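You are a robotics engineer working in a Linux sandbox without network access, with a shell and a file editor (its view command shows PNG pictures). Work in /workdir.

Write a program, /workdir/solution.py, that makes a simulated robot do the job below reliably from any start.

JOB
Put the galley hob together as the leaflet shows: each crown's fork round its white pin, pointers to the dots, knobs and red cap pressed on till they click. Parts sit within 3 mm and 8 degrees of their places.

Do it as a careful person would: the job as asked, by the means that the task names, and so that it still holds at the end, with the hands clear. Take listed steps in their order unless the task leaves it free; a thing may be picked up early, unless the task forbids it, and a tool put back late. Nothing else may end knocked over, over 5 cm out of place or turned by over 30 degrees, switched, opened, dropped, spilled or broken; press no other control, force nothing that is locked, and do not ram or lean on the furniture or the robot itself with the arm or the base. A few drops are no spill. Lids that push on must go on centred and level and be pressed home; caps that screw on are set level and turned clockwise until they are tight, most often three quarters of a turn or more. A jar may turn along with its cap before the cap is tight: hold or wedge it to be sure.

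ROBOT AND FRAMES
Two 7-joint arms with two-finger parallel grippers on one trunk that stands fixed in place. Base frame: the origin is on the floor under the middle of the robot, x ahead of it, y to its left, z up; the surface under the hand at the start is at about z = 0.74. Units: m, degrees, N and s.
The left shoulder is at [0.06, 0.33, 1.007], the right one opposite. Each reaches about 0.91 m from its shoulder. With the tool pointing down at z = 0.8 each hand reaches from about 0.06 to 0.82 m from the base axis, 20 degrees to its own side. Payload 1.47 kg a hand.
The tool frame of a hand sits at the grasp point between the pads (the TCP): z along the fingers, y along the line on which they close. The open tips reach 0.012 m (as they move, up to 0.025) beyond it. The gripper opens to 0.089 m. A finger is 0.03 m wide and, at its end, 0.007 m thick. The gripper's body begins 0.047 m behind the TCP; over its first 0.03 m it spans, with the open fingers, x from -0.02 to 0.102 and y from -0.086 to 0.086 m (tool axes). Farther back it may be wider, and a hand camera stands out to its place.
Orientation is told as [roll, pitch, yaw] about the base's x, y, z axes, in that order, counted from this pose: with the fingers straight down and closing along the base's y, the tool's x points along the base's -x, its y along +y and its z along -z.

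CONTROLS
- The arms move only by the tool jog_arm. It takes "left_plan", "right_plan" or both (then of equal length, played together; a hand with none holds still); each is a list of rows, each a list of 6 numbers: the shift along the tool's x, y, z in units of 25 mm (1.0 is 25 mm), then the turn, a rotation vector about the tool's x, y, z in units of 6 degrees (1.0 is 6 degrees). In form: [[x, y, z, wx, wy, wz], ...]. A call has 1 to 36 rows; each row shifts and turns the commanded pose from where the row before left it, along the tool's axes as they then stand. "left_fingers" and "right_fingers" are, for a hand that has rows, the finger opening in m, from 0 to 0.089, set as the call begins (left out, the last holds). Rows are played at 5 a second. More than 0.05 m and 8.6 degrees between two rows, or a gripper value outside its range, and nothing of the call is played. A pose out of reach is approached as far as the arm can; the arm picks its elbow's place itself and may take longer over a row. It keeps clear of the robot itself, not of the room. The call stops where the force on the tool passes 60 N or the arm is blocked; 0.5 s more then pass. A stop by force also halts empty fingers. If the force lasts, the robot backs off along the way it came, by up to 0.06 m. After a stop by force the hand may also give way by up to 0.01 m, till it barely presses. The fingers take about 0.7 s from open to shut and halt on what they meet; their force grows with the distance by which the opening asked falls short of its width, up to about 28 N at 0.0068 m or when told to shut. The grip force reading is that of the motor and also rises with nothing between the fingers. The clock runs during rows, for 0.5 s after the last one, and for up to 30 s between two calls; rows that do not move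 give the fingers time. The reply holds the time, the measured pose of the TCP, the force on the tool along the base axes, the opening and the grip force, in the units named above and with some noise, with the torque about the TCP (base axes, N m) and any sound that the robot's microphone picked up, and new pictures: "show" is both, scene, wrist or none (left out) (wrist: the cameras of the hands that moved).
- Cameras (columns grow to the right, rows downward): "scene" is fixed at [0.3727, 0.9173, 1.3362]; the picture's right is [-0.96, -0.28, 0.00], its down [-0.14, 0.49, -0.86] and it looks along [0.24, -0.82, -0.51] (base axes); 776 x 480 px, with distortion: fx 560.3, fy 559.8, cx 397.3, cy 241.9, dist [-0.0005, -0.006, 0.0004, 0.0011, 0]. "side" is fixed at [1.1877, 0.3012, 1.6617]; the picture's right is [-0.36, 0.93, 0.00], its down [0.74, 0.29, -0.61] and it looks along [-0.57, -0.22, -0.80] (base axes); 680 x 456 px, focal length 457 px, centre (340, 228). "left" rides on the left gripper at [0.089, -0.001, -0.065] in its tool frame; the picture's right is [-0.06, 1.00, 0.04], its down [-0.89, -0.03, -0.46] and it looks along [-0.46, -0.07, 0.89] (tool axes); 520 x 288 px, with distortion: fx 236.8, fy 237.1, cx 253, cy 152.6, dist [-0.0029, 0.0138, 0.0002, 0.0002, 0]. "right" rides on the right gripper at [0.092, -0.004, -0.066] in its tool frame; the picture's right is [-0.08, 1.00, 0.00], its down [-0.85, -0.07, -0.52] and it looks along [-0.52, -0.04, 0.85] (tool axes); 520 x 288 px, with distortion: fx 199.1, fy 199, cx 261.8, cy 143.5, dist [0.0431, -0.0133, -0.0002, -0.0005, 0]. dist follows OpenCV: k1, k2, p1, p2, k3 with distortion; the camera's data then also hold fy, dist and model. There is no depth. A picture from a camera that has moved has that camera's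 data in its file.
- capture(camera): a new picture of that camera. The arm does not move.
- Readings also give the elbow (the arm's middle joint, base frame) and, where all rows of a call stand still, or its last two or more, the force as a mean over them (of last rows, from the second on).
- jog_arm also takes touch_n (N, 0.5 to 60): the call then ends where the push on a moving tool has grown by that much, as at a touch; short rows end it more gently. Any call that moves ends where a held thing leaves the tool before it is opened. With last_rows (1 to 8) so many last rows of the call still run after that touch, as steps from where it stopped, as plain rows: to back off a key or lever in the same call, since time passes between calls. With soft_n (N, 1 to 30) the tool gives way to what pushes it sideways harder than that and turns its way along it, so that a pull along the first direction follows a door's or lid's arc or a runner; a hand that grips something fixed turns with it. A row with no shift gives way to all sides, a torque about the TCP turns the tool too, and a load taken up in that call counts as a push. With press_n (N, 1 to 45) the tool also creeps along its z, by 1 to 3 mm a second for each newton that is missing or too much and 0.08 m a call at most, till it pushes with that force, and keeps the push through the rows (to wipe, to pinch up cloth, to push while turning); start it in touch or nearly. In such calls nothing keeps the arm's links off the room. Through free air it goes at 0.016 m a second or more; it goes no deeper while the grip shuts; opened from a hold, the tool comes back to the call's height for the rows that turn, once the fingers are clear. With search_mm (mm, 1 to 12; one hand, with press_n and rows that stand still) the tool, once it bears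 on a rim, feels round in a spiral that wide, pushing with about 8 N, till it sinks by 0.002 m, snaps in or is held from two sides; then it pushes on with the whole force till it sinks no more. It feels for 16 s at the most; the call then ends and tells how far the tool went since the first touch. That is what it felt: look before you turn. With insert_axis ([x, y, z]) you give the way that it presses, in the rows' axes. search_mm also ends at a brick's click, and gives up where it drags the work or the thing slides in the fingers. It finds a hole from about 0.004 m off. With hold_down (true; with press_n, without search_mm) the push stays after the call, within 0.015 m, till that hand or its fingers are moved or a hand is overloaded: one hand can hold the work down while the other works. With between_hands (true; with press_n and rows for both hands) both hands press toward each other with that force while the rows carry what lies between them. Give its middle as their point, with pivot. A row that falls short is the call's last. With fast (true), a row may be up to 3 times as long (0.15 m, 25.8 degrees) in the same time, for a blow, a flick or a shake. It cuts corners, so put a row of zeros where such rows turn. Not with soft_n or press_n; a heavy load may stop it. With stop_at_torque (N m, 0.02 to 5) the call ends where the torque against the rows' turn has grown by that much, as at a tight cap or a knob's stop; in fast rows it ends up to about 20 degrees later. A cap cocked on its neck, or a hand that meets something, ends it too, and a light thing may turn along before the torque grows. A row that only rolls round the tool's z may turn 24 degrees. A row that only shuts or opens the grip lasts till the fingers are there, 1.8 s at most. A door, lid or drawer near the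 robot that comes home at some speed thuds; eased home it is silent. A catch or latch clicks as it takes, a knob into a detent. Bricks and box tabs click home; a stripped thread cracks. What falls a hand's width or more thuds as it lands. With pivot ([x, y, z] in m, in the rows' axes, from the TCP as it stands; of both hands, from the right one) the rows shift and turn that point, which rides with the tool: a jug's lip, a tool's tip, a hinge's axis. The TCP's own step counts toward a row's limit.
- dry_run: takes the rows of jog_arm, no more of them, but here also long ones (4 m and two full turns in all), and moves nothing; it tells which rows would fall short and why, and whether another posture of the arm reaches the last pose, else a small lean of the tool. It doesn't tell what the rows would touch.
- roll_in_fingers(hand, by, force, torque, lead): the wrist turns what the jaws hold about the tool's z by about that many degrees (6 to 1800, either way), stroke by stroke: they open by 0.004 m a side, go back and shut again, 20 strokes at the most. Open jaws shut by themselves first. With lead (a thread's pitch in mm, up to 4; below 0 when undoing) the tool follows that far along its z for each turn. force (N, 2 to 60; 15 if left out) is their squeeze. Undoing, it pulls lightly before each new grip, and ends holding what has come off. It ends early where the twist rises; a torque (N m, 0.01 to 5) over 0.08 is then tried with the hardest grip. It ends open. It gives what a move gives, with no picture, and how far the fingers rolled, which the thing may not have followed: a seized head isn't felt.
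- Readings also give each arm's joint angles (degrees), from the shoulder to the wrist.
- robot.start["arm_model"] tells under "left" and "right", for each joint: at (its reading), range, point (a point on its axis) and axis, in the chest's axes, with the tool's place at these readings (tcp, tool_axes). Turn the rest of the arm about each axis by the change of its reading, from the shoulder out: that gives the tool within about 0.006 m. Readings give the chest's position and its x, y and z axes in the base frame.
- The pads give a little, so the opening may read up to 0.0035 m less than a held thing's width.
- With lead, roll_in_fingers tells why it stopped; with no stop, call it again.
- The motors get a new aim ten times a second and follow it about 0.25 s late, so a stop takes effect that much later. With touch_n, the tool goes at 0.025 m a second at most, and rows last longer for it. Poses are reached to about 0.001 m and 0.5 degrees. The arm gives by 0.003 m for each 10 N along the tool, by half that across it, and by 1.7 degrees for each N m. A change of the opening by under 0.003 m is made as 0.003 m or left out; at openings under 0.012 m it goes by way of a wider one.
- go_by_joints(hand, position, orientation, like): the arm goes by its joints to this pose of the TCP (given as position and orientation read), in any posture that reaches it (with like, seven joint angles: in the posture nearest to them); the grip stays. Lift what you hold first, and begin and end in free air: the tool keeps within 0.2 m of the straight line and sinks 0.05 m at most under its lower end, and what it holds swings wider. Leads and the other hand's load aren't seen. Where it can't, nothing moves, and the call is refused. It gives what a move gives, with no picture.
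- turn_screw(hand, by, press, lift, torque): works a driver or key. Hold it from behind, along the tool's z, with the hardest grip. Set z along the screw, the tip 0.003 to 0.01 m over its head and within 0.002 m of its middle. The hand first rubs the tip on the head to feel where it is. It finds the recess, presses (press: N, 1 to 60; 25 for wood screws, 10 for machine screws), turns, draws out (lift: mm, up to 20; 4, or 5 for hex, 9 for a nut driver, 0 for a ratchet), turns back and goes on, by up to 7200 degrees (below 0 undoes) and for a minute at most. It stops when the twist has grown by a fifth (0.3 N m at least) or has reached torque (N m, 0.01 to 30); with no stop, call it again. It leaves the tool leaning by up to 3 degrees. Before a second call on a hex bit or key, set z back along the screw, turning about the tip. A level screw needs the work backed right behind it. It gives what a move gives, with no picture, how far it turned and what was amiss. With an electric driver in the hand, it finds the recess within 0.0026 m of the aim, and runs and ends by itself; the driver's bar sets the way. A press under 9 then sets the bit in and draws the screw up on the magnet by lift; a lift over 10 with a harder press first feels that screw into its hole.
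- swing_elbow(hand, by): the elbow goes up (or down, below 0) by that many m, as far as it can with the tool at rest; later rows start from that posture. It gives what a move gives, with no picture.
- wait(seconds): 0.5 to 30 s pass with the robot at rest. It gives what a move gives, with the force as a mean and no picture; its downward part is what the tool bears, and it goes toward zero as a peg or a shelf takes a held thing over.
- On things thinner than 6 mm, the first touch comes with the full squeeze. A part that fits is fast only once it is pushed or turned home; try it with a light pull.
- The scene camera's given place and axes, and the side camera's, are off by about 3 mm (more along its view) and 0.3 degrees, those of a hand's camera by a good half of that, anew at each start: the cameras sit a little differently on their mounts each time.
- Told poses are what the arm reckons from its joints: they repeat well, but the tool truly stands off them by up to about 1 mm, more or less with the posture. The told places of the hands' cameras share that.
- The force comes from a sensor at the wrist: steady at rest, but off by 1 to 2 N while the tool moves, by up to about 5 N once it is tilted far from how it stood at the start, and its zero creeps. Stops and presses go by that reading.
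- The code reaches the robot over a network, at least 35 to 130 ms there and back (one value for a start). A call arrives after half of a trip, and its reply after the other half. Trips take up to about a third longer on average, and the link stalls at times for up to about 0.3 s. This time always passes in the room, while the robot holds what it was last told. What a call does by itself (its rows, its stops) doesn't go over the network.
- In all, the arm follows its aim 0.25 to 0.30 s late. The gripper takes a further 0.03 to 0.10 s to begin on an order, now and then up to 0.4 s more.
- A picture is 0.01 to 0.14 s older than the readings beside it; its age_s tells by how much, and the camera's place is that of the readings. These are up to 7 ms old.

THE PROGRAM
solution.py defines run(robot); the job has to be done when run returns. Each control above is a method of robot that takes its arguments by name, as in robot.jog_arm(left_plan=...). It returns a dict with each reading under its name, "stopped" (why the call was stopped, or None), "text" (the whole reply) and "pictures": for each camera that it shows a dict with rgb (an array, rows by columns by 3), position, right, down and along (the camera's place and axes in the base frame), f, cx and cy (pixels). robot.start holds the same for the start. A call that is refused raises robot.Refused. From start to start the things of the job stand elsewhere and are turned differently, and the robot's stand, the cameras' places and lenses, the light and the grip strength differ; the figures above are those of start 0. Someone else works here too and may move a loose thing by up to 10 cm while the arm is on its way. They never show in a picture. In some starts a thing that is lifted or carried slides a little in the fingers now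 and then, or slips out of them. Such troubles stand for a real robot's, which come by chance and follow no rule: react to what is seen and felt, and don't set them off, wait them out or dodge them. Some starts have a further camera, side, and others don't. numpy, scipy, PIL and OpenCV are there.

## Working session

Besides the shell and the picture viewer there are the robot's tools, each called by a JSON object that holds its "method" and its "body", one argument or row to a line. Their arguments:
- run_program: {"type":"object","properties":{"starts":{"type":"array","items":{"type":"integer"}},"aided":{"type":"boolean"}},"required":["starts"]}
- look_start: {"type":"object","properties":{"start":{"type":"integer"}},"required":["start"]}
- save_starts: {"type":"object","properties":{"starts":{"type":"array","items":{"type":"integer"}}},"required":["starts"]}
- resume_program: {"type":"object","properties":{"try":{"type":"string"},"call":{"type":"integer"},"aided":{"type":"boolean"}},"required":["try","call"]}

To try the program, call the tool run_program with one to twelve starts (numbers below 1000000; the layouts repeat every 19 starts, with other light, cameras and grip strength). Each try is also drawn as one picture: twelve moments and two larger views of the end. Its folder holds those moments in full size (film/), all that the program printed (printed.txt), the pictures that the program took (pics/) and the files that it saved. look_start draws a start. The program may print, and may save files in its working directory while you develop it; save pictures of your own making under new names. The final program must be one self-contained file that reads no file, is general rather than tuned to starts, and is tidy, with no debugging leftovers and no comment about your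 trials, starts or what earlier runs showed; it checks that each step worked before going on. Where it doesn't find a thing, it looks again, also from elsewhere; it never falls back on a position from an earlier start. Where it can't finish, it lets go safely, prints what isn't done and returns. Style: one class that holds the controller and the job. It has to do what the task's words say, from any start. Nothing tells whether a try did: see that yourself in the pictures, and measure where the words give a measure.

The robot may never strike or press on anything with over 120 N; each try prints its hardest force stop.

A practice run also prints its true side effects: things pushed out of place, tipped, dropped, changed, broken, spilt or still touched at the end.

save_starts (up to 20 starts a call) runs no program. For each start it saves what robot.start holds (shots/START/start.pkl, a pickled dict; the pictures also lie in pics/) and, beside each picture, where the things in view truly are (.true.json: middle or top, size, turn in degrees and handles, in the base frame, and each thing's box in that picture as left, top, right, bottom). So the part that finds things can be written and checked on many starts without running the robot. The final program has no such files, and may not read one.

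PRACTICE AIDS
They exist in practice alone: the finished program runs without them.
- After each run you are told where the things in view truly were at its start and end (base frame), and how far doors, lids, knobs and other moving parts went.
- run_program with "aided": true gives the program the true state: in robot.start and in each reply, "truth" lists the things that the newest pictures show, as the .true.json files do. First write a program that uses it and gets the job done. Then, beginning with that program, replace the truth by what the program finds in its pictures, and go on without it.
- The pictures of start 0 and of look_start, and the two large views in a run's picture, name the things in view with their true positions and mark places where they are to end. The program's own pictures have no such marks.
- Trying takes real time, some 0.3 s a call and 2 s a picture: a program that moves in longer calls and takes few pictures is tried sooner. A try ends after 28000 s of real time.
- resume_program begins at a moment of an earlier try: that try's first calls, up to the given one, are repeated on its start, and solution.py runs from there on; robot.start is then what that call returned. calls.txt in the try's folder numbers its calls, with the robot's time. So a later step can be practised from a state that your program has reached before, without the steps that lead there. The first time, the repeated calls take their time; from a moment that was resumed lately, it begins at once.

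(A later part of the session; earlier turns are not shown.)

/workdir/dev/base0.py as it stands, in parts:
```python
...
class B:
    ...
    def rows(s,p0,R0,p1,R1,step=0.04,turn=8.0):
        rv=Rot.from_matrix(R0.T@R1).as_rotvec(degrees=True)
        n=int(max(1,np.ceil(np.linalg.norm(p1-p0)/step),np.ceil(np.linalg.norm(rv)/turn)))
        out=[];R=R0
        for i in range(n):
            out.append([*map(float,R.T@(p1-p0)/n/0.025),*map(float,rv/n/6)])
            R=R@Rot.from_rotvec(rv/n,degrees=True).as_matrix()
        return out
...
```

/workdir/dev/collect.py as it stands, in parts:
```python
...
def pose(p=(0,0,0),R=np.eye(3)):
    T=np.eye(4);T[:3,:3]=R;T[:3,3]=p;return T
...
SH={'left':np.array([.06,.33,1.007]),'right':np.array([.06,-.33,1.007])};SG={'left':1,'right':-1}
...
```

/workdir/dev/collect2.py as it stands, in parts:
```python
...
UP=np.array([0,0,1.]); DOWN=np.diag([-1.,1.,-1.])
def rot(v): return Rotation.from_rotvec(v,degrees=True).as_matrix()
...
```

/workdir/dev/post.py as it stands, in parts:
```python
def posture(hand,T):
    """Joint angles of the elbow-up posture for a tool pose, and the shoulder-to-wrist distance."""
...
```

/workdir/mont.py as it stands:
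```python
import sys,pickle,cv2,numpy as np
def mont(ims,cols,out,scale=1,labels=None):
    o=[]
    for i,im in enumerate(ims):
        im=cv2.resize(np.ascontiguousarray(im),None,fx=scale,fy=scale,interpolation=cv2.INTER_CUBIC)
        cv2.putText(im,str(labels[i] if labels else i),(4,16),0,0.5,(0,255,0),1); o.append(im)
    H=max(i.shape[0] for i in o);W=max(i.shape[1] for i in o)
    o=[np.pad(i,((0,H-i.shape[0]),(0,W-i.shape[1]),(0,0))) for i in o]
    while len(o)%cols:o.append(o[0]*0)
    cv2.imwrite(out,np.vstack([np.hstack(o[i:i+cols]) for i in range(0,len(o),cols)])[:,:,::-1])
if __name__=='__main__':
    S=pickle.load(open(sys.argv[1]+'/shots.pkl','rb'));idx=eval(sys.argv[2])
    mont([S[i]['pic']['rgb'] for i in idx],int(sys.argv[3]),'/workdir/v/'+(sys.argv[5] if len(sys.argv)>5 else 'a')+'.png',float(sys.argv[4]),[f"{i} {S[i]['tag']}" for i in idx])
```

```bash
cd /workdir; ls runs; cut -c1-170 runs/006_start33/log.txt | sed -n '17,45p'
```

```text
002_start0
003_start0
005_start0
005_start33
006_start0
006_start1
006_start12
006_start17
006_start2
006_start3
006_start33
006_start5
006_start6
006_start9
hob left [0.622 0.314 0.947] st 0.397 err [ 0.4 -0.2  0.3] [-0.4  0.   0. ] None [-2.6, 3.8, 3.2, 126.9, 24.9, 22.4, -39.3]
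hob left [0.613 0.337 0.904] st 0.492 err [-0.1 -0.2  0.5] [ 0.1 -0.   0. ] None [9.9, 18.5, -10.0, 104.5, -2.2, 55.9, 76.4]
hob left [0.6   0.339 0.886] st 0.481 err [0.2 0.3 0.1] [ 0.1 -0.   0.1] None [-1.5, 18.2, 0.5, 107.4, -0.3, 54.4, -0.9]
hob left [0.639 0.323 0.904] st 0.517 err [-0.2  0.2 -0.1] [-0.   0.  -0.1] None [-11.8, 23.5, 12.6, 97.7, -0.1, 58.1, -75.6]
hob left [0.653 0.395 0.87 ] st 0.431 err [-0.6  0.3 -0.4] [0.  0.1 0.1] None [-12.5, 18.4, 5.8, 119.5, 17.3, 19.2, -33.2]
 left [0.652 0.396 0.91 ] st 0.438 err [ 0.6 -0.7  0.4] [0. 0. 0.] None [-11.8, 14.2, 4.6, 117.8, 15.2, 25.0, -30.7]
 left [0.601 0.043 0.91 ] st 0.551 err [-1.2  0.4 -0.1] [ 0.1 -0.3 -0.3] None [29.5, 29.0, 0.3, 87.6, -5.9, 62.2, 78.6]
large burner crown 0.032 left [0.601 0.043 0.868] st 0.541 err [-0.4  0.1  0.6] [-0.1  0.3  0.2] None [29.3, 31.9, 0.3, 90.0, -5.6, 57.2, 79.1]
large burner crown 0.032 left [0.598 0.073 0.86 ] st 0.429 err [ 0.2 -0.6 -0.2] [ 0.1 -0.  -0. ] None [-17.5, 26.1, 41.8, 120.4, 6.8, 16.2, -47.0]
large burner crown 0.032 left [0.62  0.026 0.868] st 0.566 err [-0.   1.2 -0.3] [-0.4 -0.1  0.1] None [2.8, 41.3, 33.2, 82.0, -18.3, 61.2, -65.9]
 left [0.62  0.028 0.91 ] st 0.573 err [ 0.4 -0.7  0. ] [ 0.  -0.   0.1] None [3.0, 39.0, 34.0, 78.5, -16.9, 66.7, -66.5]
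 left [0.479 0.151 0.91 ] st 0.402 err [0.5 0.  0.7] [ 0.4 -0.2 -0.2] None [10.3, 0.4, 14.9, 126.6, -6.8, 52.0, 80.3]
control knob 0.141 left [0.479 0.151 0.867] st 0.388 err [-0.7  0.5 -0. ] [-0.1 -0.  -0.2] None [10.3, 4.3, 14.7, 130.1, -8.3, 44.7, 81.7]
control knob 0.141 left [0.474 0.181 0.859] st 0.276 err [ 0.6 -0.4  0.5] [-0.1  0.3  0.2] None [13.4, -4.4, 4.9, 148.3, 58.4, 20.4, -88.1]
control knob 0.141 left [0.499 0.136 0.867] st 0.412 err [-0.8  0.1 -0.6] [ 0.1  0.1 -0. ] None [14.0, 8.8, 8.2, 124.5, 4.9, 46.0, -80.2]
 left [0.498 0.136 0.91 ] st 0.425 err [ 0.3 -0.4  0.6] [0. 0. 0.] None [13.8, 4.9, 8.3, 121.3, 5.1, 53.0, -79.9]
 left [0.43  0.353 0.91 ] st 0.325 err [ 0.2  0.4 -0.2] [ 0.2 -0.1 -0.2] None [-7.3, -15.8, 5.9, 143.6, -4.4, 50.9, 78.7]
small burner crown 0.348 left [0.43  0.353 0.863] st 0.306 err [ 0.2 -0.2 -0.5] [-0.3  0.1  0.3] None [-7.7, -10.3, 6.2, 147.2, -5.2, 42.0, 80.2]
small burner crown 0.348 left [0.431 0.389 0.855] st 0.275 err [0.1 0.1 0.9] [-0.  -0.1 -0.1] None [15.2, -11.4, -36.4, 151.3, 38.6, 38.1, -109.4]
small burner crown 0.348 left [0.455 0.349 0.863] st 0.330 err [ 0.4  0.2 -0.3] [ 0.1 -0.3  0.2] None [14.9, -6.1, -19.7, 142.6, 4.1, 41.8, -79.9]
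 left [0.455 0.35  0.91 ] st 0.346 err [-0.2  0.   0.1] [ 0.   0.2 -0. ] None [14.2, -11.4, -18.8, 138.8, 1.4, 50.7, -77.3]
 left [0.528 0.628 0.91 ] st 0.496 err [ 1.1 -1.1 -0.6] [ 0.3  0.1 -0.6] None [-1.1, 21.3, -33.3, 103.6, 7.7, 57.2, 69.8]
small burner cap 0.629 left [0.528 0.628 0.864] st 0.484 err [-0.1  0.3  0.1] [-0.2  0.2  0.3] None [-2.5, 25.1, -32.0, 106.3, 10.5, 51.4, 68.8]
small burner cap 0.629 left [0.5   0.64  0.856] st 0.372 err [ 0.1 -0.8 -0. ] [-0.   0.1  0.1] None [-35.4, 11.9, -1.2, 129.4, 52.6, 21.2, -81.4]
small burner cap 0.629 left [0.552 0.636 0.864] st 0.509 err [-0.2  0.2  0.3] [-0.1 -0.4 -0.1] None [-28.2, 26.0, -6.3, 100.2, 9.9, 53.0, -83.0]
 left [0.552 0.637 0.91 ] st 0.519 err [0.5 0.3 0.5] [0. 0. 0.] None [-28.2, 22.9, -6.5, 96.9, 8.9, 59.3, -81.9]
 left [0.678 0.659 0.91 ] st 0.620 err [ 0.2 -0.2 -0.6] [-0.1  0.2  0.1] None [-10.3, 51.5, -29.1, 56.4, 14.6, 71.2, 54.6]
pan support 0.654 left [0.678 0.659 0.906] st 0.619 err [ 0.1 -0.1  0.3] [-0.1  0.2 -0. ] None [-10.3, 51.7, -29.1, 56.8, 14.7, 70.8, 54.6]
pan support 0.654 left [0.65  0.659 0.9  ] st 0.497 err [ 0.2  0.5 -0. ] [ 0.2 -0.1  0.3] None [-25.9, 27.6, -4.6, 102.2, 26.9, 23.4, -39.3]
```

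```bash
cd /workdir
cat > dev/o1.py <<'E'
import sys;sys.path.insert(0,'/workdir')
exec(open('/workdir/dev/collect.py').read())
from mont import mont
def proj(p,X):
    R=np.array([p['right'],p['down'],p['along']]);c=(X-p['position'])@R.T
    x,y=c[...,0]/c[...,2],c[...,1]/c[...,2];k1,k2,p1,p2,k3=p['dist'];r=x*x+y*y;f=1+k1*r+k2*r*r
    return np.stack([p['f']*(x*f+2*p1*x*y+p2*(r+2*x*x))+p['cx'],p['fy']*(y*f+p1*(r+2*y*y)+2*p2*x*y)+p['cy']],-1)
if __name__=='__main__':
    for st in (0,1,2,3,5,6,9,12,33,17):
        S=pickle.load(open(f'/workdir/runs/006_start{st}/shots.pkl','rb'))
        print(st,[(h,round(float(np.mean([np.percentile(np.abs(cv2.Laplacian(s['pic']['rgb'][...,1],cv2.CV_32F)),99.5) for s in S if s['cam']==h])),1)) for h in SH])
    ims=[];lab=[]
    for st in (1,2,9,17):
        S=pickle.load(open(f'/workdir/runs/006_start{st}/shots.pkl','rb'))
        for s in S:
            if s['tag'] in('survey','hob') or 'support' in s['tag']:continue
            n,y=s['tag'].rsplit(' ',1)
            t=[t for t in s['truth'] if t['name']==n and abs(t['centre'][1]-float(y))<.02][0]
            u=proj(s['pic'],np.array(t['centre']))
            ims.append(cv2.getRectSubPix(s['pic']['rgb'],(84,84),tuple(u)));lab.append(st)
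    mont(ims[:63],9,'/workdir/v/a.png',2,lab)
E
python3 dev/o1.py
```

```text
0 [('left', 31.0), ('right', 34.7)]
1 [('left', 59.2), ('right', 30.2)]
2 [('left', 45.1), ('right', 55.5)]
3 [('left', 48.8), ('right', 54.8)]
5 [('left', 41.6), ('right', 55.8)]
6 [('left', 48.0), ('right', 87.4)]
9 [('left', 83.7), ('right', 32.8)]
12 [('left', 25.3), ('right', 26.8)]
33 [('left', 33.9), ('right', 45.3)]
17 [('left', 60.2), ('right', 98.8)]
```

View /workdir/v/a.png

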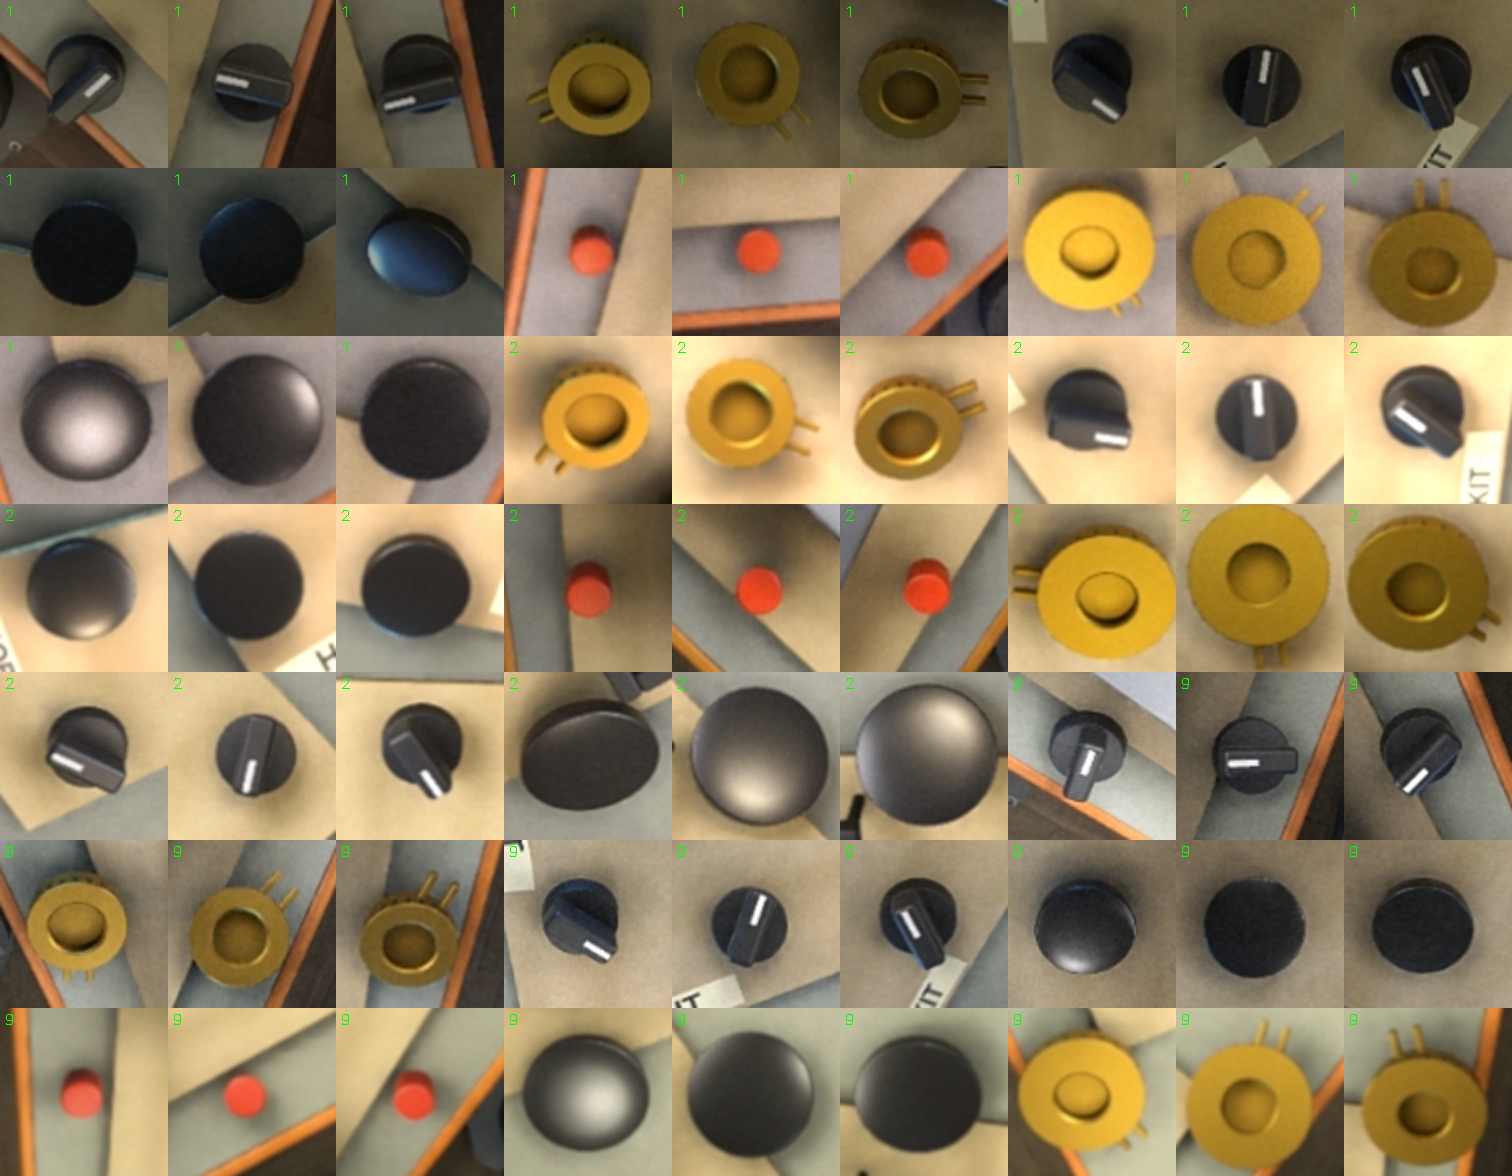

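```bash
cd /workdir; cat > dev/o2.py <<'E'
__name__='x';exec(open('/workdir/dev/o1.py').read())
S=pickle.load(open(f'/workdir/runs/006_start17/shots.pkl','rb'))
H=[s for s in S if s['tag']=='hob']
sc=0.428/0.4;R=rot(UP*3);c=np.array([0.703,0.080,0.752+0.0375*sc])
g=np.stack(np.meshgrid(np.arange(150,-150,-1/3),np.arange(220,-220,-1/3),indexing='ij'),-1)/1000
X=np.concatenate([g,0*g[...,:1]],-1)*sc@R.T+c
u=proj(H[5]['pic'],X).astype('f4');im=cv2.remap(H[5]['pic']['rgb'],u[...,0],u[...,1],cv2.INTER_CUBIC)
for k in range(-200,201,20):
    cv2.line(im,((220-k)*3,0),((220-k)*3,8),(0,255,0));cv2.putText(im,str(k),((220-k)*3-10,20),0,0.35,(0,255,0))
    cv2.line(im,(0,(150-k)*3),(8,(150-k)*3),(0,255,0));cv2.putText(im,str(k),(10,(150-k)*3+4),0,0.35,(0,255,0))
ims=[]
for p,w in(([35,-90,12],66),([-85,-90,8],33)):
    for s in H[6:10]+H[1:2]+H[3:4]:
        u=proj(s['pic'],np.array(p)/1000*sc@R.T+c);ims.append(cv2.resize(cv2.getRectSubPix(s['pic']['rgb'],(w,w),tuple(u)),(220,220),interpolation=cv2.INTER_CUBIC))
im=np.vstack([im,np.hstack(ims[:6]),np.hstack(ims[6:])])
cv2.imwrite('/workdir/v/a.png',im[...,::-1])
E
python3 dev/o2.py
```

```text
(no output)
```

View /workdir/v/a.png

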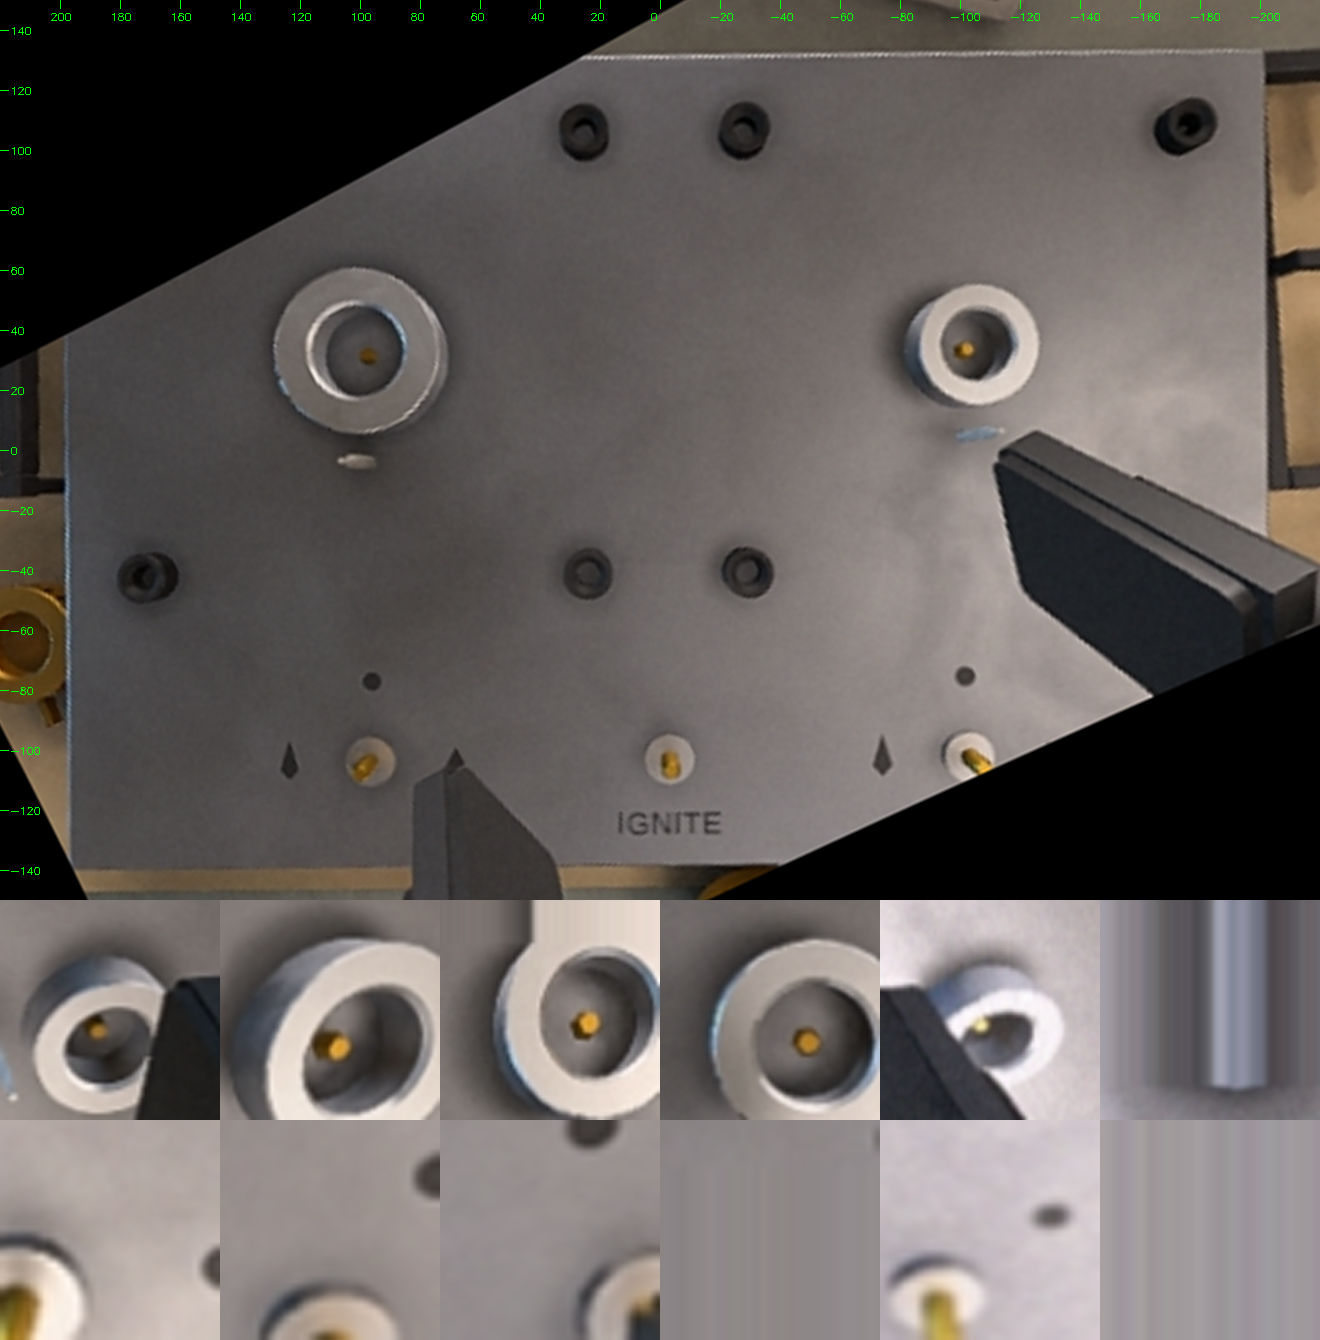

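```bash
cd /workdir; mkdir -p src; cat > src/a_geom.py <<'E'
"""Puts a two-burner galley hob together with two arms.

The hand cameras survey the table and are calibrated on the hob itself. Every part is found by
fitting its 3-D outline to the edges in several pictures, is measured again in the fingers, is
seated by touch and is then checked by sight, in the leaflet's order.

Poses are 4 x 4 matrices in the base frame. Lengths are in metres and angles in degrees; the
drawings of the parts are in millimetres at the kit's nominal size.
"""

from collections import namedtuple
from functools import lru_cache
from itertools import combinations, product
from types import SimpleNamespace

import cv2
import numpy as np
from scipy.spatial.transform import Rotation

MM = 0.001
UP = np.array([0.0, 0.0, 1.0])


# --------------------------------------------------------------------------------- geometry

def rot(vector):
    """Rotation matrix of a rotation vector."""
    return cv2.Rodrigues(np.radians(np.asarray(vector, float)))[0]


def rotvec(matrix):
    return Rotation.from_matrix(matrix[:3, :3]).as_rotvec(degrees=True)


def pose(position=(0, 0, 0), axes=None):
    result = np.eye(4)
    result[:3, 3] = position
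    if axes is not None:
        result[:3, :3] = axes
    return result


def inverse(frame):
    return pose(-frame[:3, :3].T @ frame[:3, 3], frame[:3, :3].T)


def apply(frame, points):
    return np.asarray(points) @ frame[:3, :3].T + frame[:3, 3]


def shifted(frame, by):
    return pose(frame[:3, 3] + by, frame[:3, :3])


def nudged(frame, change):
    """The frame shifted by change[:3] (mm) and turned about its origin by change[3:6]."""
    return pose(frame[:3, 3] + change[:3] * MM, rot(change[3:6]) @ frame[:3, :3])


def length(vector):
    return float(np.linalg.norm(vector))


def unit(vector):
    return vector / max(length(vector), 1e-12)


def level(angle):
    """Horizontal unit vector with this bearing."""
    return np.array([np.cos(np.radians(angle)), np.sin(np.radians(angle)), 0.0])


def bearing(vector):
    return float(np.degrees(np.arctan2(vector[1], vector[0])))


def wrap(angle, period=360):
    return (angle + period / 2) % period - period / 2


def swing(start, end):
    """Shortest rotation vector that takes one unit vector to another."""
    axis = np.cross(start, end)
    angle = np.degrees(np.arctan2(length(axis), start @ end))
    return unit(axis if length(axis) > 1e-9 else np.cross(start, [0.6, 0.8, 0])) * angle


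def tilt(frame):
    return float(np.degrees(np.arccos(np.clip(frame[2, 2], -1, 1))))


def apart(first, second):
    return length(first[:3, 3] - second[:3, 3])


E
cat > src/c_fit.py <<'E'
# ------------------------------------------------------------------- outlines in pictures

def project(view, points):
    """Pixels of points that are given in the camera's frame."""
    depth = np.maximum(points[..., 2], 0.01)
    x = np.clip(points[..., 0] / depth, -4, 4)
    y = np.clip(points[..., 1] / depth, -4, 4)
    k1, k2, p1, p2, k3 = view.distortion
    r2 = np.minimum(x * x + y * y, 2.6)
    gain = 1 + r2 * (k1 + r2 * (k2 + r2 * k3))
    u = x * gain + 2 * p1 * x * y + p2 * (r2 + 2 * x * x)
    v = y * gain + 2 * p2 * x * y + p1 * (r2 + 2 * y * y)
    return np.stack([u, v], -1) * view.focal + view.centre


def pixels(view, points):
    """Pixels of points that are given in the base frame."""
    return project(view, apply(inverse(view.camera), points))


def sample(image, where):
    where = where.astype(np.float32)
    return cv2.remap(image, where[..., 0], where[..., 1], cv2.INTER_LINEAR)


def is_free(mask, where):
    column, row = np.round(where).astype(int).T
    inside = (column >= 0) & (column < mask.shape[1]) & (row >= 0) & (row < mask.shape[0])
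    return inside & (mask[row * inside, column * inside] > 0)


def blot(mask, view, solids, frame, margin=3):
    """Clears the mask where these solids show in the view."""
    to_camera = inverse(view.camera) @ frame
    for solid in solids:
        points = apply(to_camera, solid.points)
        if points[:, 2].max() > 0.02:
            hull = cv2.convexHull(np.round(project(view, points)).astype(np.int32))
            cv2.fillConvexPoly(mask, hull, 0)
            cv2.polylines(mask, [hull], True, 0, 2 * margin + 1)


def shade(colours, look):
    """How much each colour resembles a look, on a logarithmic scale."""
    red, green, blue = (colours[..., channel] + 12 for channel in range(3))
    if look == "brass":
        return np.log((red + green) / (2 * blue))
    if look == "red":
        return np.log(red / green)
    brightness = np.log(red + green + blue)
    return brightness if look == "light" else -brightness


def outline(view, solids, to_camera, spacing):
    """Points on the visible outline of a drawing: per look, (3-D points, pixels, normals)."""
    hulls = []
    for solid in solids:
        if solid.look is None:
            continue
        points = apply(to_camera, solid.points)
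        flat = solid.high[2] - solid.low[2] < 1e-6
        facing = to_camera[:3, 2] @ unit(points.mean(0)) * (-1 if solid.low[2] >= 0 else 1)
        if points[:, 2].min() < 0.03 or (flat and facing < 0.3):
            continue
        where = project(view, points)
        if (where.max(0) < 0).any() or (where.min(0) > view.free.shape[::-1]).any():
            continue
        order = cv2.convexHull(where.astype(np.float32), returnPoints=False)[:, 0]
        order = np.append(order, order[0])
        sides = np.diff(where[order], axis=0)
        lengths = np.hypot(*sides.T) + 1e-9
        normals = sides[:, ::-1] * [1, -1] / lengths[:, None]
        hulls.append((solid, flat, solid.points[order], where[order], lengths, normals))
    found = {}
    for solid, flat, corners, where, lengths, normals in hulls:
        run = np.append(0, np.cumsum(lengths))
        count = max(8, int(run[-1] / spacing))
        at = (np.arange(count) + 0.5) * run[-1] / count
        side = np.searchsorted(run, at) - 1
        share = ((at - run[side]) / lengths[side])[:, None]
        points = corners[side] + share * (corners[side + 1] - corners[side])
        spots = project(view, apply(to_camera, points))
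        keep = is_free(view.free, spots)
        for other, other_flat, _, rim, _, outward in hulls:
            clear = (rim.min(0) > where.max(0)).any() or (rim.max(0) < where.min(0)).any()
            if not (other is solid or flat or other_flat or clear):
                keep &= (spots @ outward.T - (rim[:-1] * outward).sum(1)).max(1) > 1.0
        found.setdefault(solid.look, []).append(np.c_[points, spots, normals[side]][keep])
    joined = {look: np.vstack(rows) for look, rows in found.items()}
    return {look: (rows[:, :3], rows[:, 3:5], rows[:, 5:]) for look, rows in joined.items()
            if len(rows)}


def find_edges(view, look, spots, normals, reach):
    """Offsets (pixels along the normals) and strengths (0 to 1) of the nearest fitting edges."""
    half = int(2 * reach) + 1
    steps = np.arange(-half - 4, half + 5) * 0.5
    profile = sample(view.image, spots[:, None] + steps[:, None] * normals[:, None])
    slope = np.linalg.norm(profile[:, 5:-3] - profile[:, 3:-5], axis=2)
    likeness = shade(profile, look)
    contrast = likeness[:, :-8] - likeness[:, 8:]
    contrast = np.abs(contrast) * 0.6 if look == "any" else np.maximum(contrast, 0)
    before, peak, after = slope[:, :-2], slope[:, 1:-1], slope[:, 2:]
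    sharp = peak / (profile[:, 5:-5].mean(2) + 12)
    strength = (peak >= before) * (peak > after) * np.minimum(contrast[:, 1:-1], 2.5 * sharp)
    steps = steps[5:-5]
    best = np.argmax(np.tanh(strength / 0.6) * np.exp(-(steps / reach) ** 2), axis=1)
    pick = np.arange(len(best)), best
    bend = np.minimum(before[pick] - 2 * peak[pick] + after[pick], -1e-6)
    fraction = np.clip(0.5 * (before[pick] - after[pick]) / bend, -0.5, 0.5)
    strength = strength[pick] ** 2
    return steps[best] + 0.5 * fraction, strength / (strength + 0.12 ** 2)


def fit(views, solids, placing, spread, reaches, start=None, spacing=2.0):
    """Adjusts parameters until a drawing's outline lies on the edges in the views.

    placing(view, parameters) gives the drawing's frame in the camera's, and spread says how far
    each parameter is expected to lie from zero.
    """
    spread = np.asarray(spread, float)
    values = np.zeros(len(spread)) if start is None else np.array(start, float)
    for reach in reaches:
        slopes, offsets, weights = [], [], []
        for view in views:
            to_camera = placing(view, values)
            found = outline(view, solids, to_camera, spacing)
            if not found:
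                continue
            varied = np.array([placing(view, values + step) for step in np.eye(len(values)) / 50])
            for look, (points, spots, normals) in found.items():
                offset, strength = find_edges(view, look, spots, normals, reach)
                moved = points @ varied[:, :3, :3].transpose(0, 2, 1) + varied[:, None, :3, 3]
                slopes.append(((project(view, moved) - spots) * normals).sum(2).T * 50)
                offsets.append(offset)
                weights.append(strength)
        if not slopes:
            break
        slopes, offsets, weights = np.vstack(slopes), np.hstack(offsets), np.hstack(weights)
        change = np.zeros(len(values))
        for width in np.maximum(reach * np.array([0.7, 0.4, 0.25]), 0.45):
            weight = weights / (1 + ((offsets - slopes @ change) / width) ** 2) / (2 * width) ** 2
            change = np.linalg.solve((slopes.T * weight) @ slopes + np.diag(spread ** -2),
                                     slopes.T @ (weight * offsets) - values / spread ** 2)
        values = values + change
    return values


def agreement(views, solids, frame, tolerance=1.0):
    """Share of a drawing's visible outline that lies on edges, and the number of points seen."""
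    marks = []
    for view in views:
        for look, (_, spots, normals) in outline(view, solids, inverse(view.camera) @ frame,
                                                 1.5).items():
            offset, strength = find_edges(view, look, spots, normals, 2 * tolerance)
            marks.extend(strength * np.exp(-0.5 * (offset / tolerance) ** 2))
    return (float(np.mean(marks)) if marks else 0.0), len(marks)


def fit_pose(views, solids, frame, spread, reaches):
    change = fit(views, solids, lambda view, by: inverse(view.camera) @ nudged(frame, by),
                 spread, reaches)
    return nudged(frame, change)


E
cat > dev/lib0.py <<'E'
import sys,pickle,time;sys.path.insert(0,'/workdir')
from mont import mont
exec(open('/workdir/src/a_geom.py').read());exec(open('/workdir/src/c_fit.py').read())
np.set_printoptions(precision=2,suppress=True,linewidth=170)
Solid=namedtuple('Solid','points low high round look')
def lathe(profile,look,x=0,y=0,n=40):
    a=np.arange(n)*2*np.pi/n
    P=np.vstack([np.c_[x+r*np.cos(a),y+r*np.sin(a),0*a+z] for r,z in profile])*MM
    return Solid(P,P.min(0),P.max(0),True,look)
def box(xs,ys,zs,look):
    P=np.array(list(product(xs,ys,zs)))*MM
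    return Solid(P,P.min(0),P.max(0),False,look)
def tip(w): return np.sqrt(0.055**2-((w-0.02)/2)**2)-0.03
def hand_solids(w):
    t=tip(w)/MM;h=w/2/MM;o=[]
    for s in(1,-1):
        o+=[box((-16,16),(s*h,s*(h+7)),(t-30,t),None),box((-16,16),(s*h,s*(h+13)),(t-62,t-16),None),box((-18,18),(s*(h-4),s*(h+26)),(t-80,t-46),None),box((-18,18),(0,s*(h+44)),(t-100,t-62),None)]
    return o
def mkview(s):
    p=s['pic'];v=SimpleNamespace(hand=s['cam'],tag=s['tag'],rgb=p['rgb'],image=cv2.GaussianBlur(p['rgb'].astype('f4'),(0,0),0.7),focal=np.array([p['f'],p['fy']]),centre=np.array([p['cx'],p['cy']]),distortion=np.array(p['dist']),truth=s.get('truth'))
    v.told=pose(p['position'],Rotation.from_matrix(np.array([p['right'],p['down'],p['along']]).T).as_matrix());v.camera=v.told
    v.tool=v.told@np.linalg.inv(s['mount']);v.width=s['width'];v.mount=s['mount']
    v.free=np.zeros(p['rgb'].shape[:2],'u1');v.free[4:-4,4:-4]=1
    blot(v.free,v,hand_solids(v.width),v.tool,5)
    return v
STARTS=(0,1,2,3,5,6,9,12,33,17)
def load(st): return [mkview(s) for s in pickle.load(open(f'/workdir/runs/006_start{st}/shots.pkl','rb'))]
def draw(v,solids,T,size=None,z=2,at=None):
    im=cv2.resize(v.rgb,None,fx=z,fy=z,interpolation=cv2.INTER_CUBIC)
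    for look,(P,u,n) in outline(v,solids,inverse(v.camera)@T,2).items():
        for q in u: im[int((q[1]+.5)*z),int((q[0]+.5)*z)]=(0,255,0) if look!='brass' else (0,0,255)
    if size:
        c=(pixels(v,T[:3,3] if at is None else at)+.5)*z;im=cv2.getRectSubPix(im,(size*z+1,size*z+1),tuple(np.round(c)))
    return im
def shapefit(build,P0,items,reaches,spread=2.0):
    """items: list of (view, to_camera)"""
    names=list(P0);p=np.array([P0[k] for k in names],float);p0=p.copy()
    for reach in reaches:
        S=build(dict(zip(names,p)));SS=[build(dict(zip(names,p+e*0.02))) for e in np.eye(len(p))]
        V=np.vstack([s.points for s in S if s.look]);dV=np.array([np.vstack([s.points for s in s2 if s.look])-V for s2 in SS])
        from scipy.spatial import cKDTree;tr=cKDTree(V)
        J,r,w=[],[],[]
        for v,M in items:
            for look,(X,u,n) in outline(v,S,M,2).items():
                o,s=find_edges(v,look,u,n,reach);i=tr.query(X)[1]
                J.append(((project(v,apply(M,X+dV[:,i]))-u)*n).sum(2).T*50);r.append(o);w.append(s)
        J,r,w=np.vstack(J),np.hstack(r),np.hstack(w);d=0*p
        for width in np.maximum(reach*np.array([.7,.4,.25]),.45):
            W=w/(1+((r-J@d)/width)**2);d=np.linalg.solve((J.T*W)@J+np.eye(len(p))/spread**2*5,J.T@(W*r))
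        p=p+d
    return dict(zip(names,p))
def show(P): return ' '.join(f'{k}={v:.2f}' for k,v in P.items())
E
cat > dev/hobfit.py <<'E'
exec(open('/workdir/dev/lib0.py').read())
P=dict(bx=36,by=99,g=72.5,gr=8,gh=7,R1=27,r1=15,R2=19.5,r2=11,sh=13,kx=-100,ky=99,ix=-100,kr=3,kh=15,ir=3,ih=13,dx=-73,dy=99,dr=3,wr=8,wh=3,jr=2.7,jh=4)
def build(p):
    p=SimpleNamespace(**p);o=[]
    for s in(1,-1):
        for a,b in product((1,-1),(1,-1)):o.append(lathe([(p.gr,0),(p.gr,p.gh-1),(p.gr-1,p.gh)],'dark',p.bx+a*p.g,s*p.by+b*p.g,24))
        o.append(lathe([(p.R1 if s>0 else p.R2,p.sh)],'light',p.bx,s*p.by))
        o.append(lathe([(p.r1 if s>0 else p.r2,p.sh)],'dark',p.bx,s*p.by))
        o.append(lathe([(p.dr,0.1)],'dark',p.dx,s*p.dy,16))
        o.append(lathe([(p.kr,p.wh),(p.kr,p.kh)],'brass',p.kx,s*p.ky,16))
        o.append(lathe([(p.wr,p.wh)],'light',p.kx,s*p.ky,24))
    o.append(lathe([(p.ir,p.wh),(p.ir,p.ih)],'brass',p.ix,0,16));o.append(lathe([(p.wr,p.wh)],'light',p.ix,0,24))
    return o
D={}
for st in STARTS:
    V=load(st);t=[t for v in V for t in v.truth if t['name']=='hob pan'][0];sc=t['size'][0]/.4
    T=pose([*t['centre'][:2],t['foot_top_z'][0]+.0375*sc],rot(UP*(t['yaw']+90)))
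    for h in('left','right'):
        D[st,h]=SimpleNamespace(views=[v for v in V if v.hand==h and v.tag=='hob'],T=T,sc=sc,x=np.zeros(13),t=t)
    del V
def placing(d): return lambda v,x: inverse(v.told@nudged(np.eye(4),x[7:]))@nudged(d.T,x)@np.diag([d.sc*(1+x[6]/100)]*3+[1])
for it,re in enumerate(([8,6,4,3],[3,2],[2,2],[2,1.5],[1.5,1.5],[1.5,1.5],[1.5,1.5])):
    S=build(P);t0=time.time()
    for k,d in D.items(): d.x=fit(d.views,S,placing(d),[5,5,5,.1,.1,1,1,2,2,2,.25,.25,.25],re,d.x)
    P=shapefit(build,P,[(v,placing(d)(v,d.x)) for d in D.values() for v in d.views],re[-2:]);print(show(P),time.time()-t0)
for k,d in D.items():
    for v in d.views:v.camera=v.told@nudged(np.eye(4),d.x[7:])
    T=nudged(d.T,d.x)@np.diag([d.sc*(1+d.x[6]/100)]*3+[1])
    print(k,d.x,'%.2f'%agreement(d.views,build(P),T)[0])
pickle.dump({k:(d.T,d.sc,d.x) for k,d in D.items()},open('/workdir/dev/cal.pkl','wb'))
mont([draw(v,build(P),T,z=3) for v in d.views[1:3]],1,'/workdir/v/a.png')
E
time python3 dev/hobfit.py
```

```text
bx=35.88 by=99.17 g=72.92 gr=7.88 gh=8.09 R1=26.53 r1=14.58 R2=19.05 r2=11.26 sh=12.17 kx=-98.81 ky=99.18 ix=-98.88 kr=2.75 kh=12.13 ir=2.85 ih=11.90 dx=-73.29 dy=99.51 dr=2.92 wr=8.14 wh=3.68 jr=2.70 jh=4.00 3.983933687210083
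bx=35.89 by=99.26 g=72.98 gr=7.89 gh=8.00 R1=26.51 r1=14.55 R2=19.09 r2=11.27 sh=11.85 kx=-98.77 ky=99.19 ix=-98.81 kr=2.81 kh=12.07 ir=2.87 ih=11.86 dx=-73.26 dy=99.52 dr=2.93 wr=8.13 wh=3.65 jr=2.70 jh=4.00 2.5417113304138184
bx=35.90 by=99.31 g=73.02 gr=7.93 gh=7.84 R1=26.52 r1=14.55 R2=19.12 r2=11.28 sh=11.66 kx=-98.84 ky=99.24 ix=-98.87 kr=2.82 kh=11.96 ir=2.88 ih=11.73 dx=-73.25 dy=99.51 dr=2.93 wr=8.14 wh=3.52 jr=2.70 jh=4.00 2.6051993370056152
bx=35.91 by=99.35 g=73.04 gr=7.95 gh=7.68 R1=26.53 r1=14.56 R2=19.13 r2=11.28 sh=11.52 kx=-98.90 ky=99.30 ix=-98.94 kr=2.82 kh=11.90 ir=2.88 ih=11.61 dx=-73.23 dy=99.51 dr=2.94 wr=8.14 wh=3.39 jr=2.70 jh=4.00 2.644571304321289
bx=35.91 by=99.39 g=73.06 gr=7.97 gh=7.56 R1=26.54 r1=14.56 R2=19.13 r2=11.28 sh=11.42 kx=-98.95 ky=99.34 ix=-98.99 kr=2.82 kh=11.73 ir=2.88 ih=11.51 dx=-73.22 dy=99.51 dr=2.94 wr=8.14 wh=3.29 jr=2.70 jh=4.00 2.577392578125
bx=35.92 by=99.41 g=73.08 gr=7.99 gh=7.47 R1=26.55 r1=14.57 R2=19.14 r2=11.28 sh=11.34 kx=-98.99 ky=99.37 ix=-99.03 kr=2.83 kh=11.71 ir=2.88 ih=11.42 dx=-73.21 dy=99.50 dr=2.94 wr=8.14 wh=3.21 jr=2.70 jh=4.00 2.5573761463165283
bx=35.92 by=99.43 g=73.09 gr=8.00 gh=7.40 R1=26.55 r1=14.57 R2=19.14 r2=11.29 sh=11.29 kx=-99.02 ky=99.40 ix=-99.06 kr=2.83 kh=11.60 ir=2.88 ih=11.36 dx=-73.20 dy=99.50 dr=2.94 wr=8.15 wh=3.14 jr=2.70 jh=4.00 2.5918614864349365
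(0, 'left') [-2.34  0.44  3.93 -0.07  0.06 -0.26 -1.45  2.3   0.61  0.51  0.1  -0.01 -0.09] 0.83
(0, 'right') [-2.94  0.57  3.52 -0.09  0.01 -0.34 -1.64 -1.46 -0.09 -2.1  -0.   -0.03  0.16] 0.82
(1, 'left') [-3.23 -0.29  4.11  0.06  0.07 -0.08 -1.75 -0.15 -0.27  3.54 -0.09 -0.07  0.13] 0.87
(1, 'right') [-2.81 -0.6   3.57 -0.04  0.03 -0.05 -1.39 -2.23 -0.59 -1.2  -0.16  0.22  0.05] 0.85
(2, 'left') [-3.44 -0.56  5.76 -0.06 -0.    0.29 -1.5   1.51  0.72  1.9  -0.05  0.04 -0.12] 0.81
(2, 'right') [-2.87 -0.68  4.27 -0.09 -0.06  0.09 -1.11 -0.46  0.04 -0.18  0.01 -0.07 -0.1 ] 0.83
(3, 'left') [-2.67 -0.11  3.69 -0.02  0.07  0.12 -1.43  0.21 -0.38  0.7  -0.04  0.16 -0.12] 0.86
(3, 'right') [-2.21  0.04  4.28 -0.09  0.04  0.07 -1.2   0.16  0.86  1.45 -0.13  0.07 -0.12] 0.87
(5, 'left') [-3.45  0.75  6.72 -0.05 -0.01 -0.24 -1.77 -0.23  2.43 -0.17  0.21 -0.11 -0.09] 0.83
(5, 'right') [-2.73  0.81  5.28 -0.07  0.01 -0.39 -1.46  1.03 -0.11 -0.27  0.13  0.14 -0.08] 0.85
(6, 'left') [-3.33 -0.49  4.85 -0.05 -0.01 -0.23 -1.41 -0.74  1.79 -0.34  0.03  0.17 -0.03] 0.83
(6, 'right') [-2.04 -1.24  6.03 -0.01 -0.05 -0.49 -1.22 -1.28 -0.44  3.11  0.07 -0.12  0.11] 0.84
(9, 'left') [-3.27 -1.05  4.43 -0.03  0.09 -0.11 -1.71  2.42 -0.48 -3.29  0.08  0.08 -0.  ] 0.84
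(9, 'right') [-2.08 -0.08  4.98 -0.04 -0.   -0.14 -1.57  1.52 -1.62  2.25 -0.03  0.03  0.05] 0.84
(12, 'left') [-2.23  0.89  4.18 -0.07  0.05 -0.08 -0.62  1.23  2.02  0.03  0.14  0.11 -0.25] 0.78
(12, 'right') [-2.75 -0.05  3.78 -0.08  0.08 -0.34 -1.44  0.04  0.41  3.16 -0.2  -0.02 -0.07] 0.82
(33, 'left') [-2.76 -0.07  4.39 -0.   -0.    0.04 -1.44 -0.41 -1.11 -0.32  0.03  0.17 -0.08] 0.84
(33, 'right') [-3.1   0.06  5.5  -0.01 -0.09 -0.13 -1.45 -1.09  0.96 -1.23 -0.19  0.13  0.05] 0.84
(17, 'left') [-3.67 -0.05  5.06 -0.07  0.09  0.47 -1.47  1.34 -1.08  0.43  0.01  0.13 -0.1 ] 0.85
(17, 'right') [-3.36 -0.05  4.12 -0.06  0.05  0.48 -1.43 -1.7  -2.07 -2.25 -0.13 -0.02  0.04] 0.85
real	0m21.601s
user	0m22.776s
sys	0m0.379s
```

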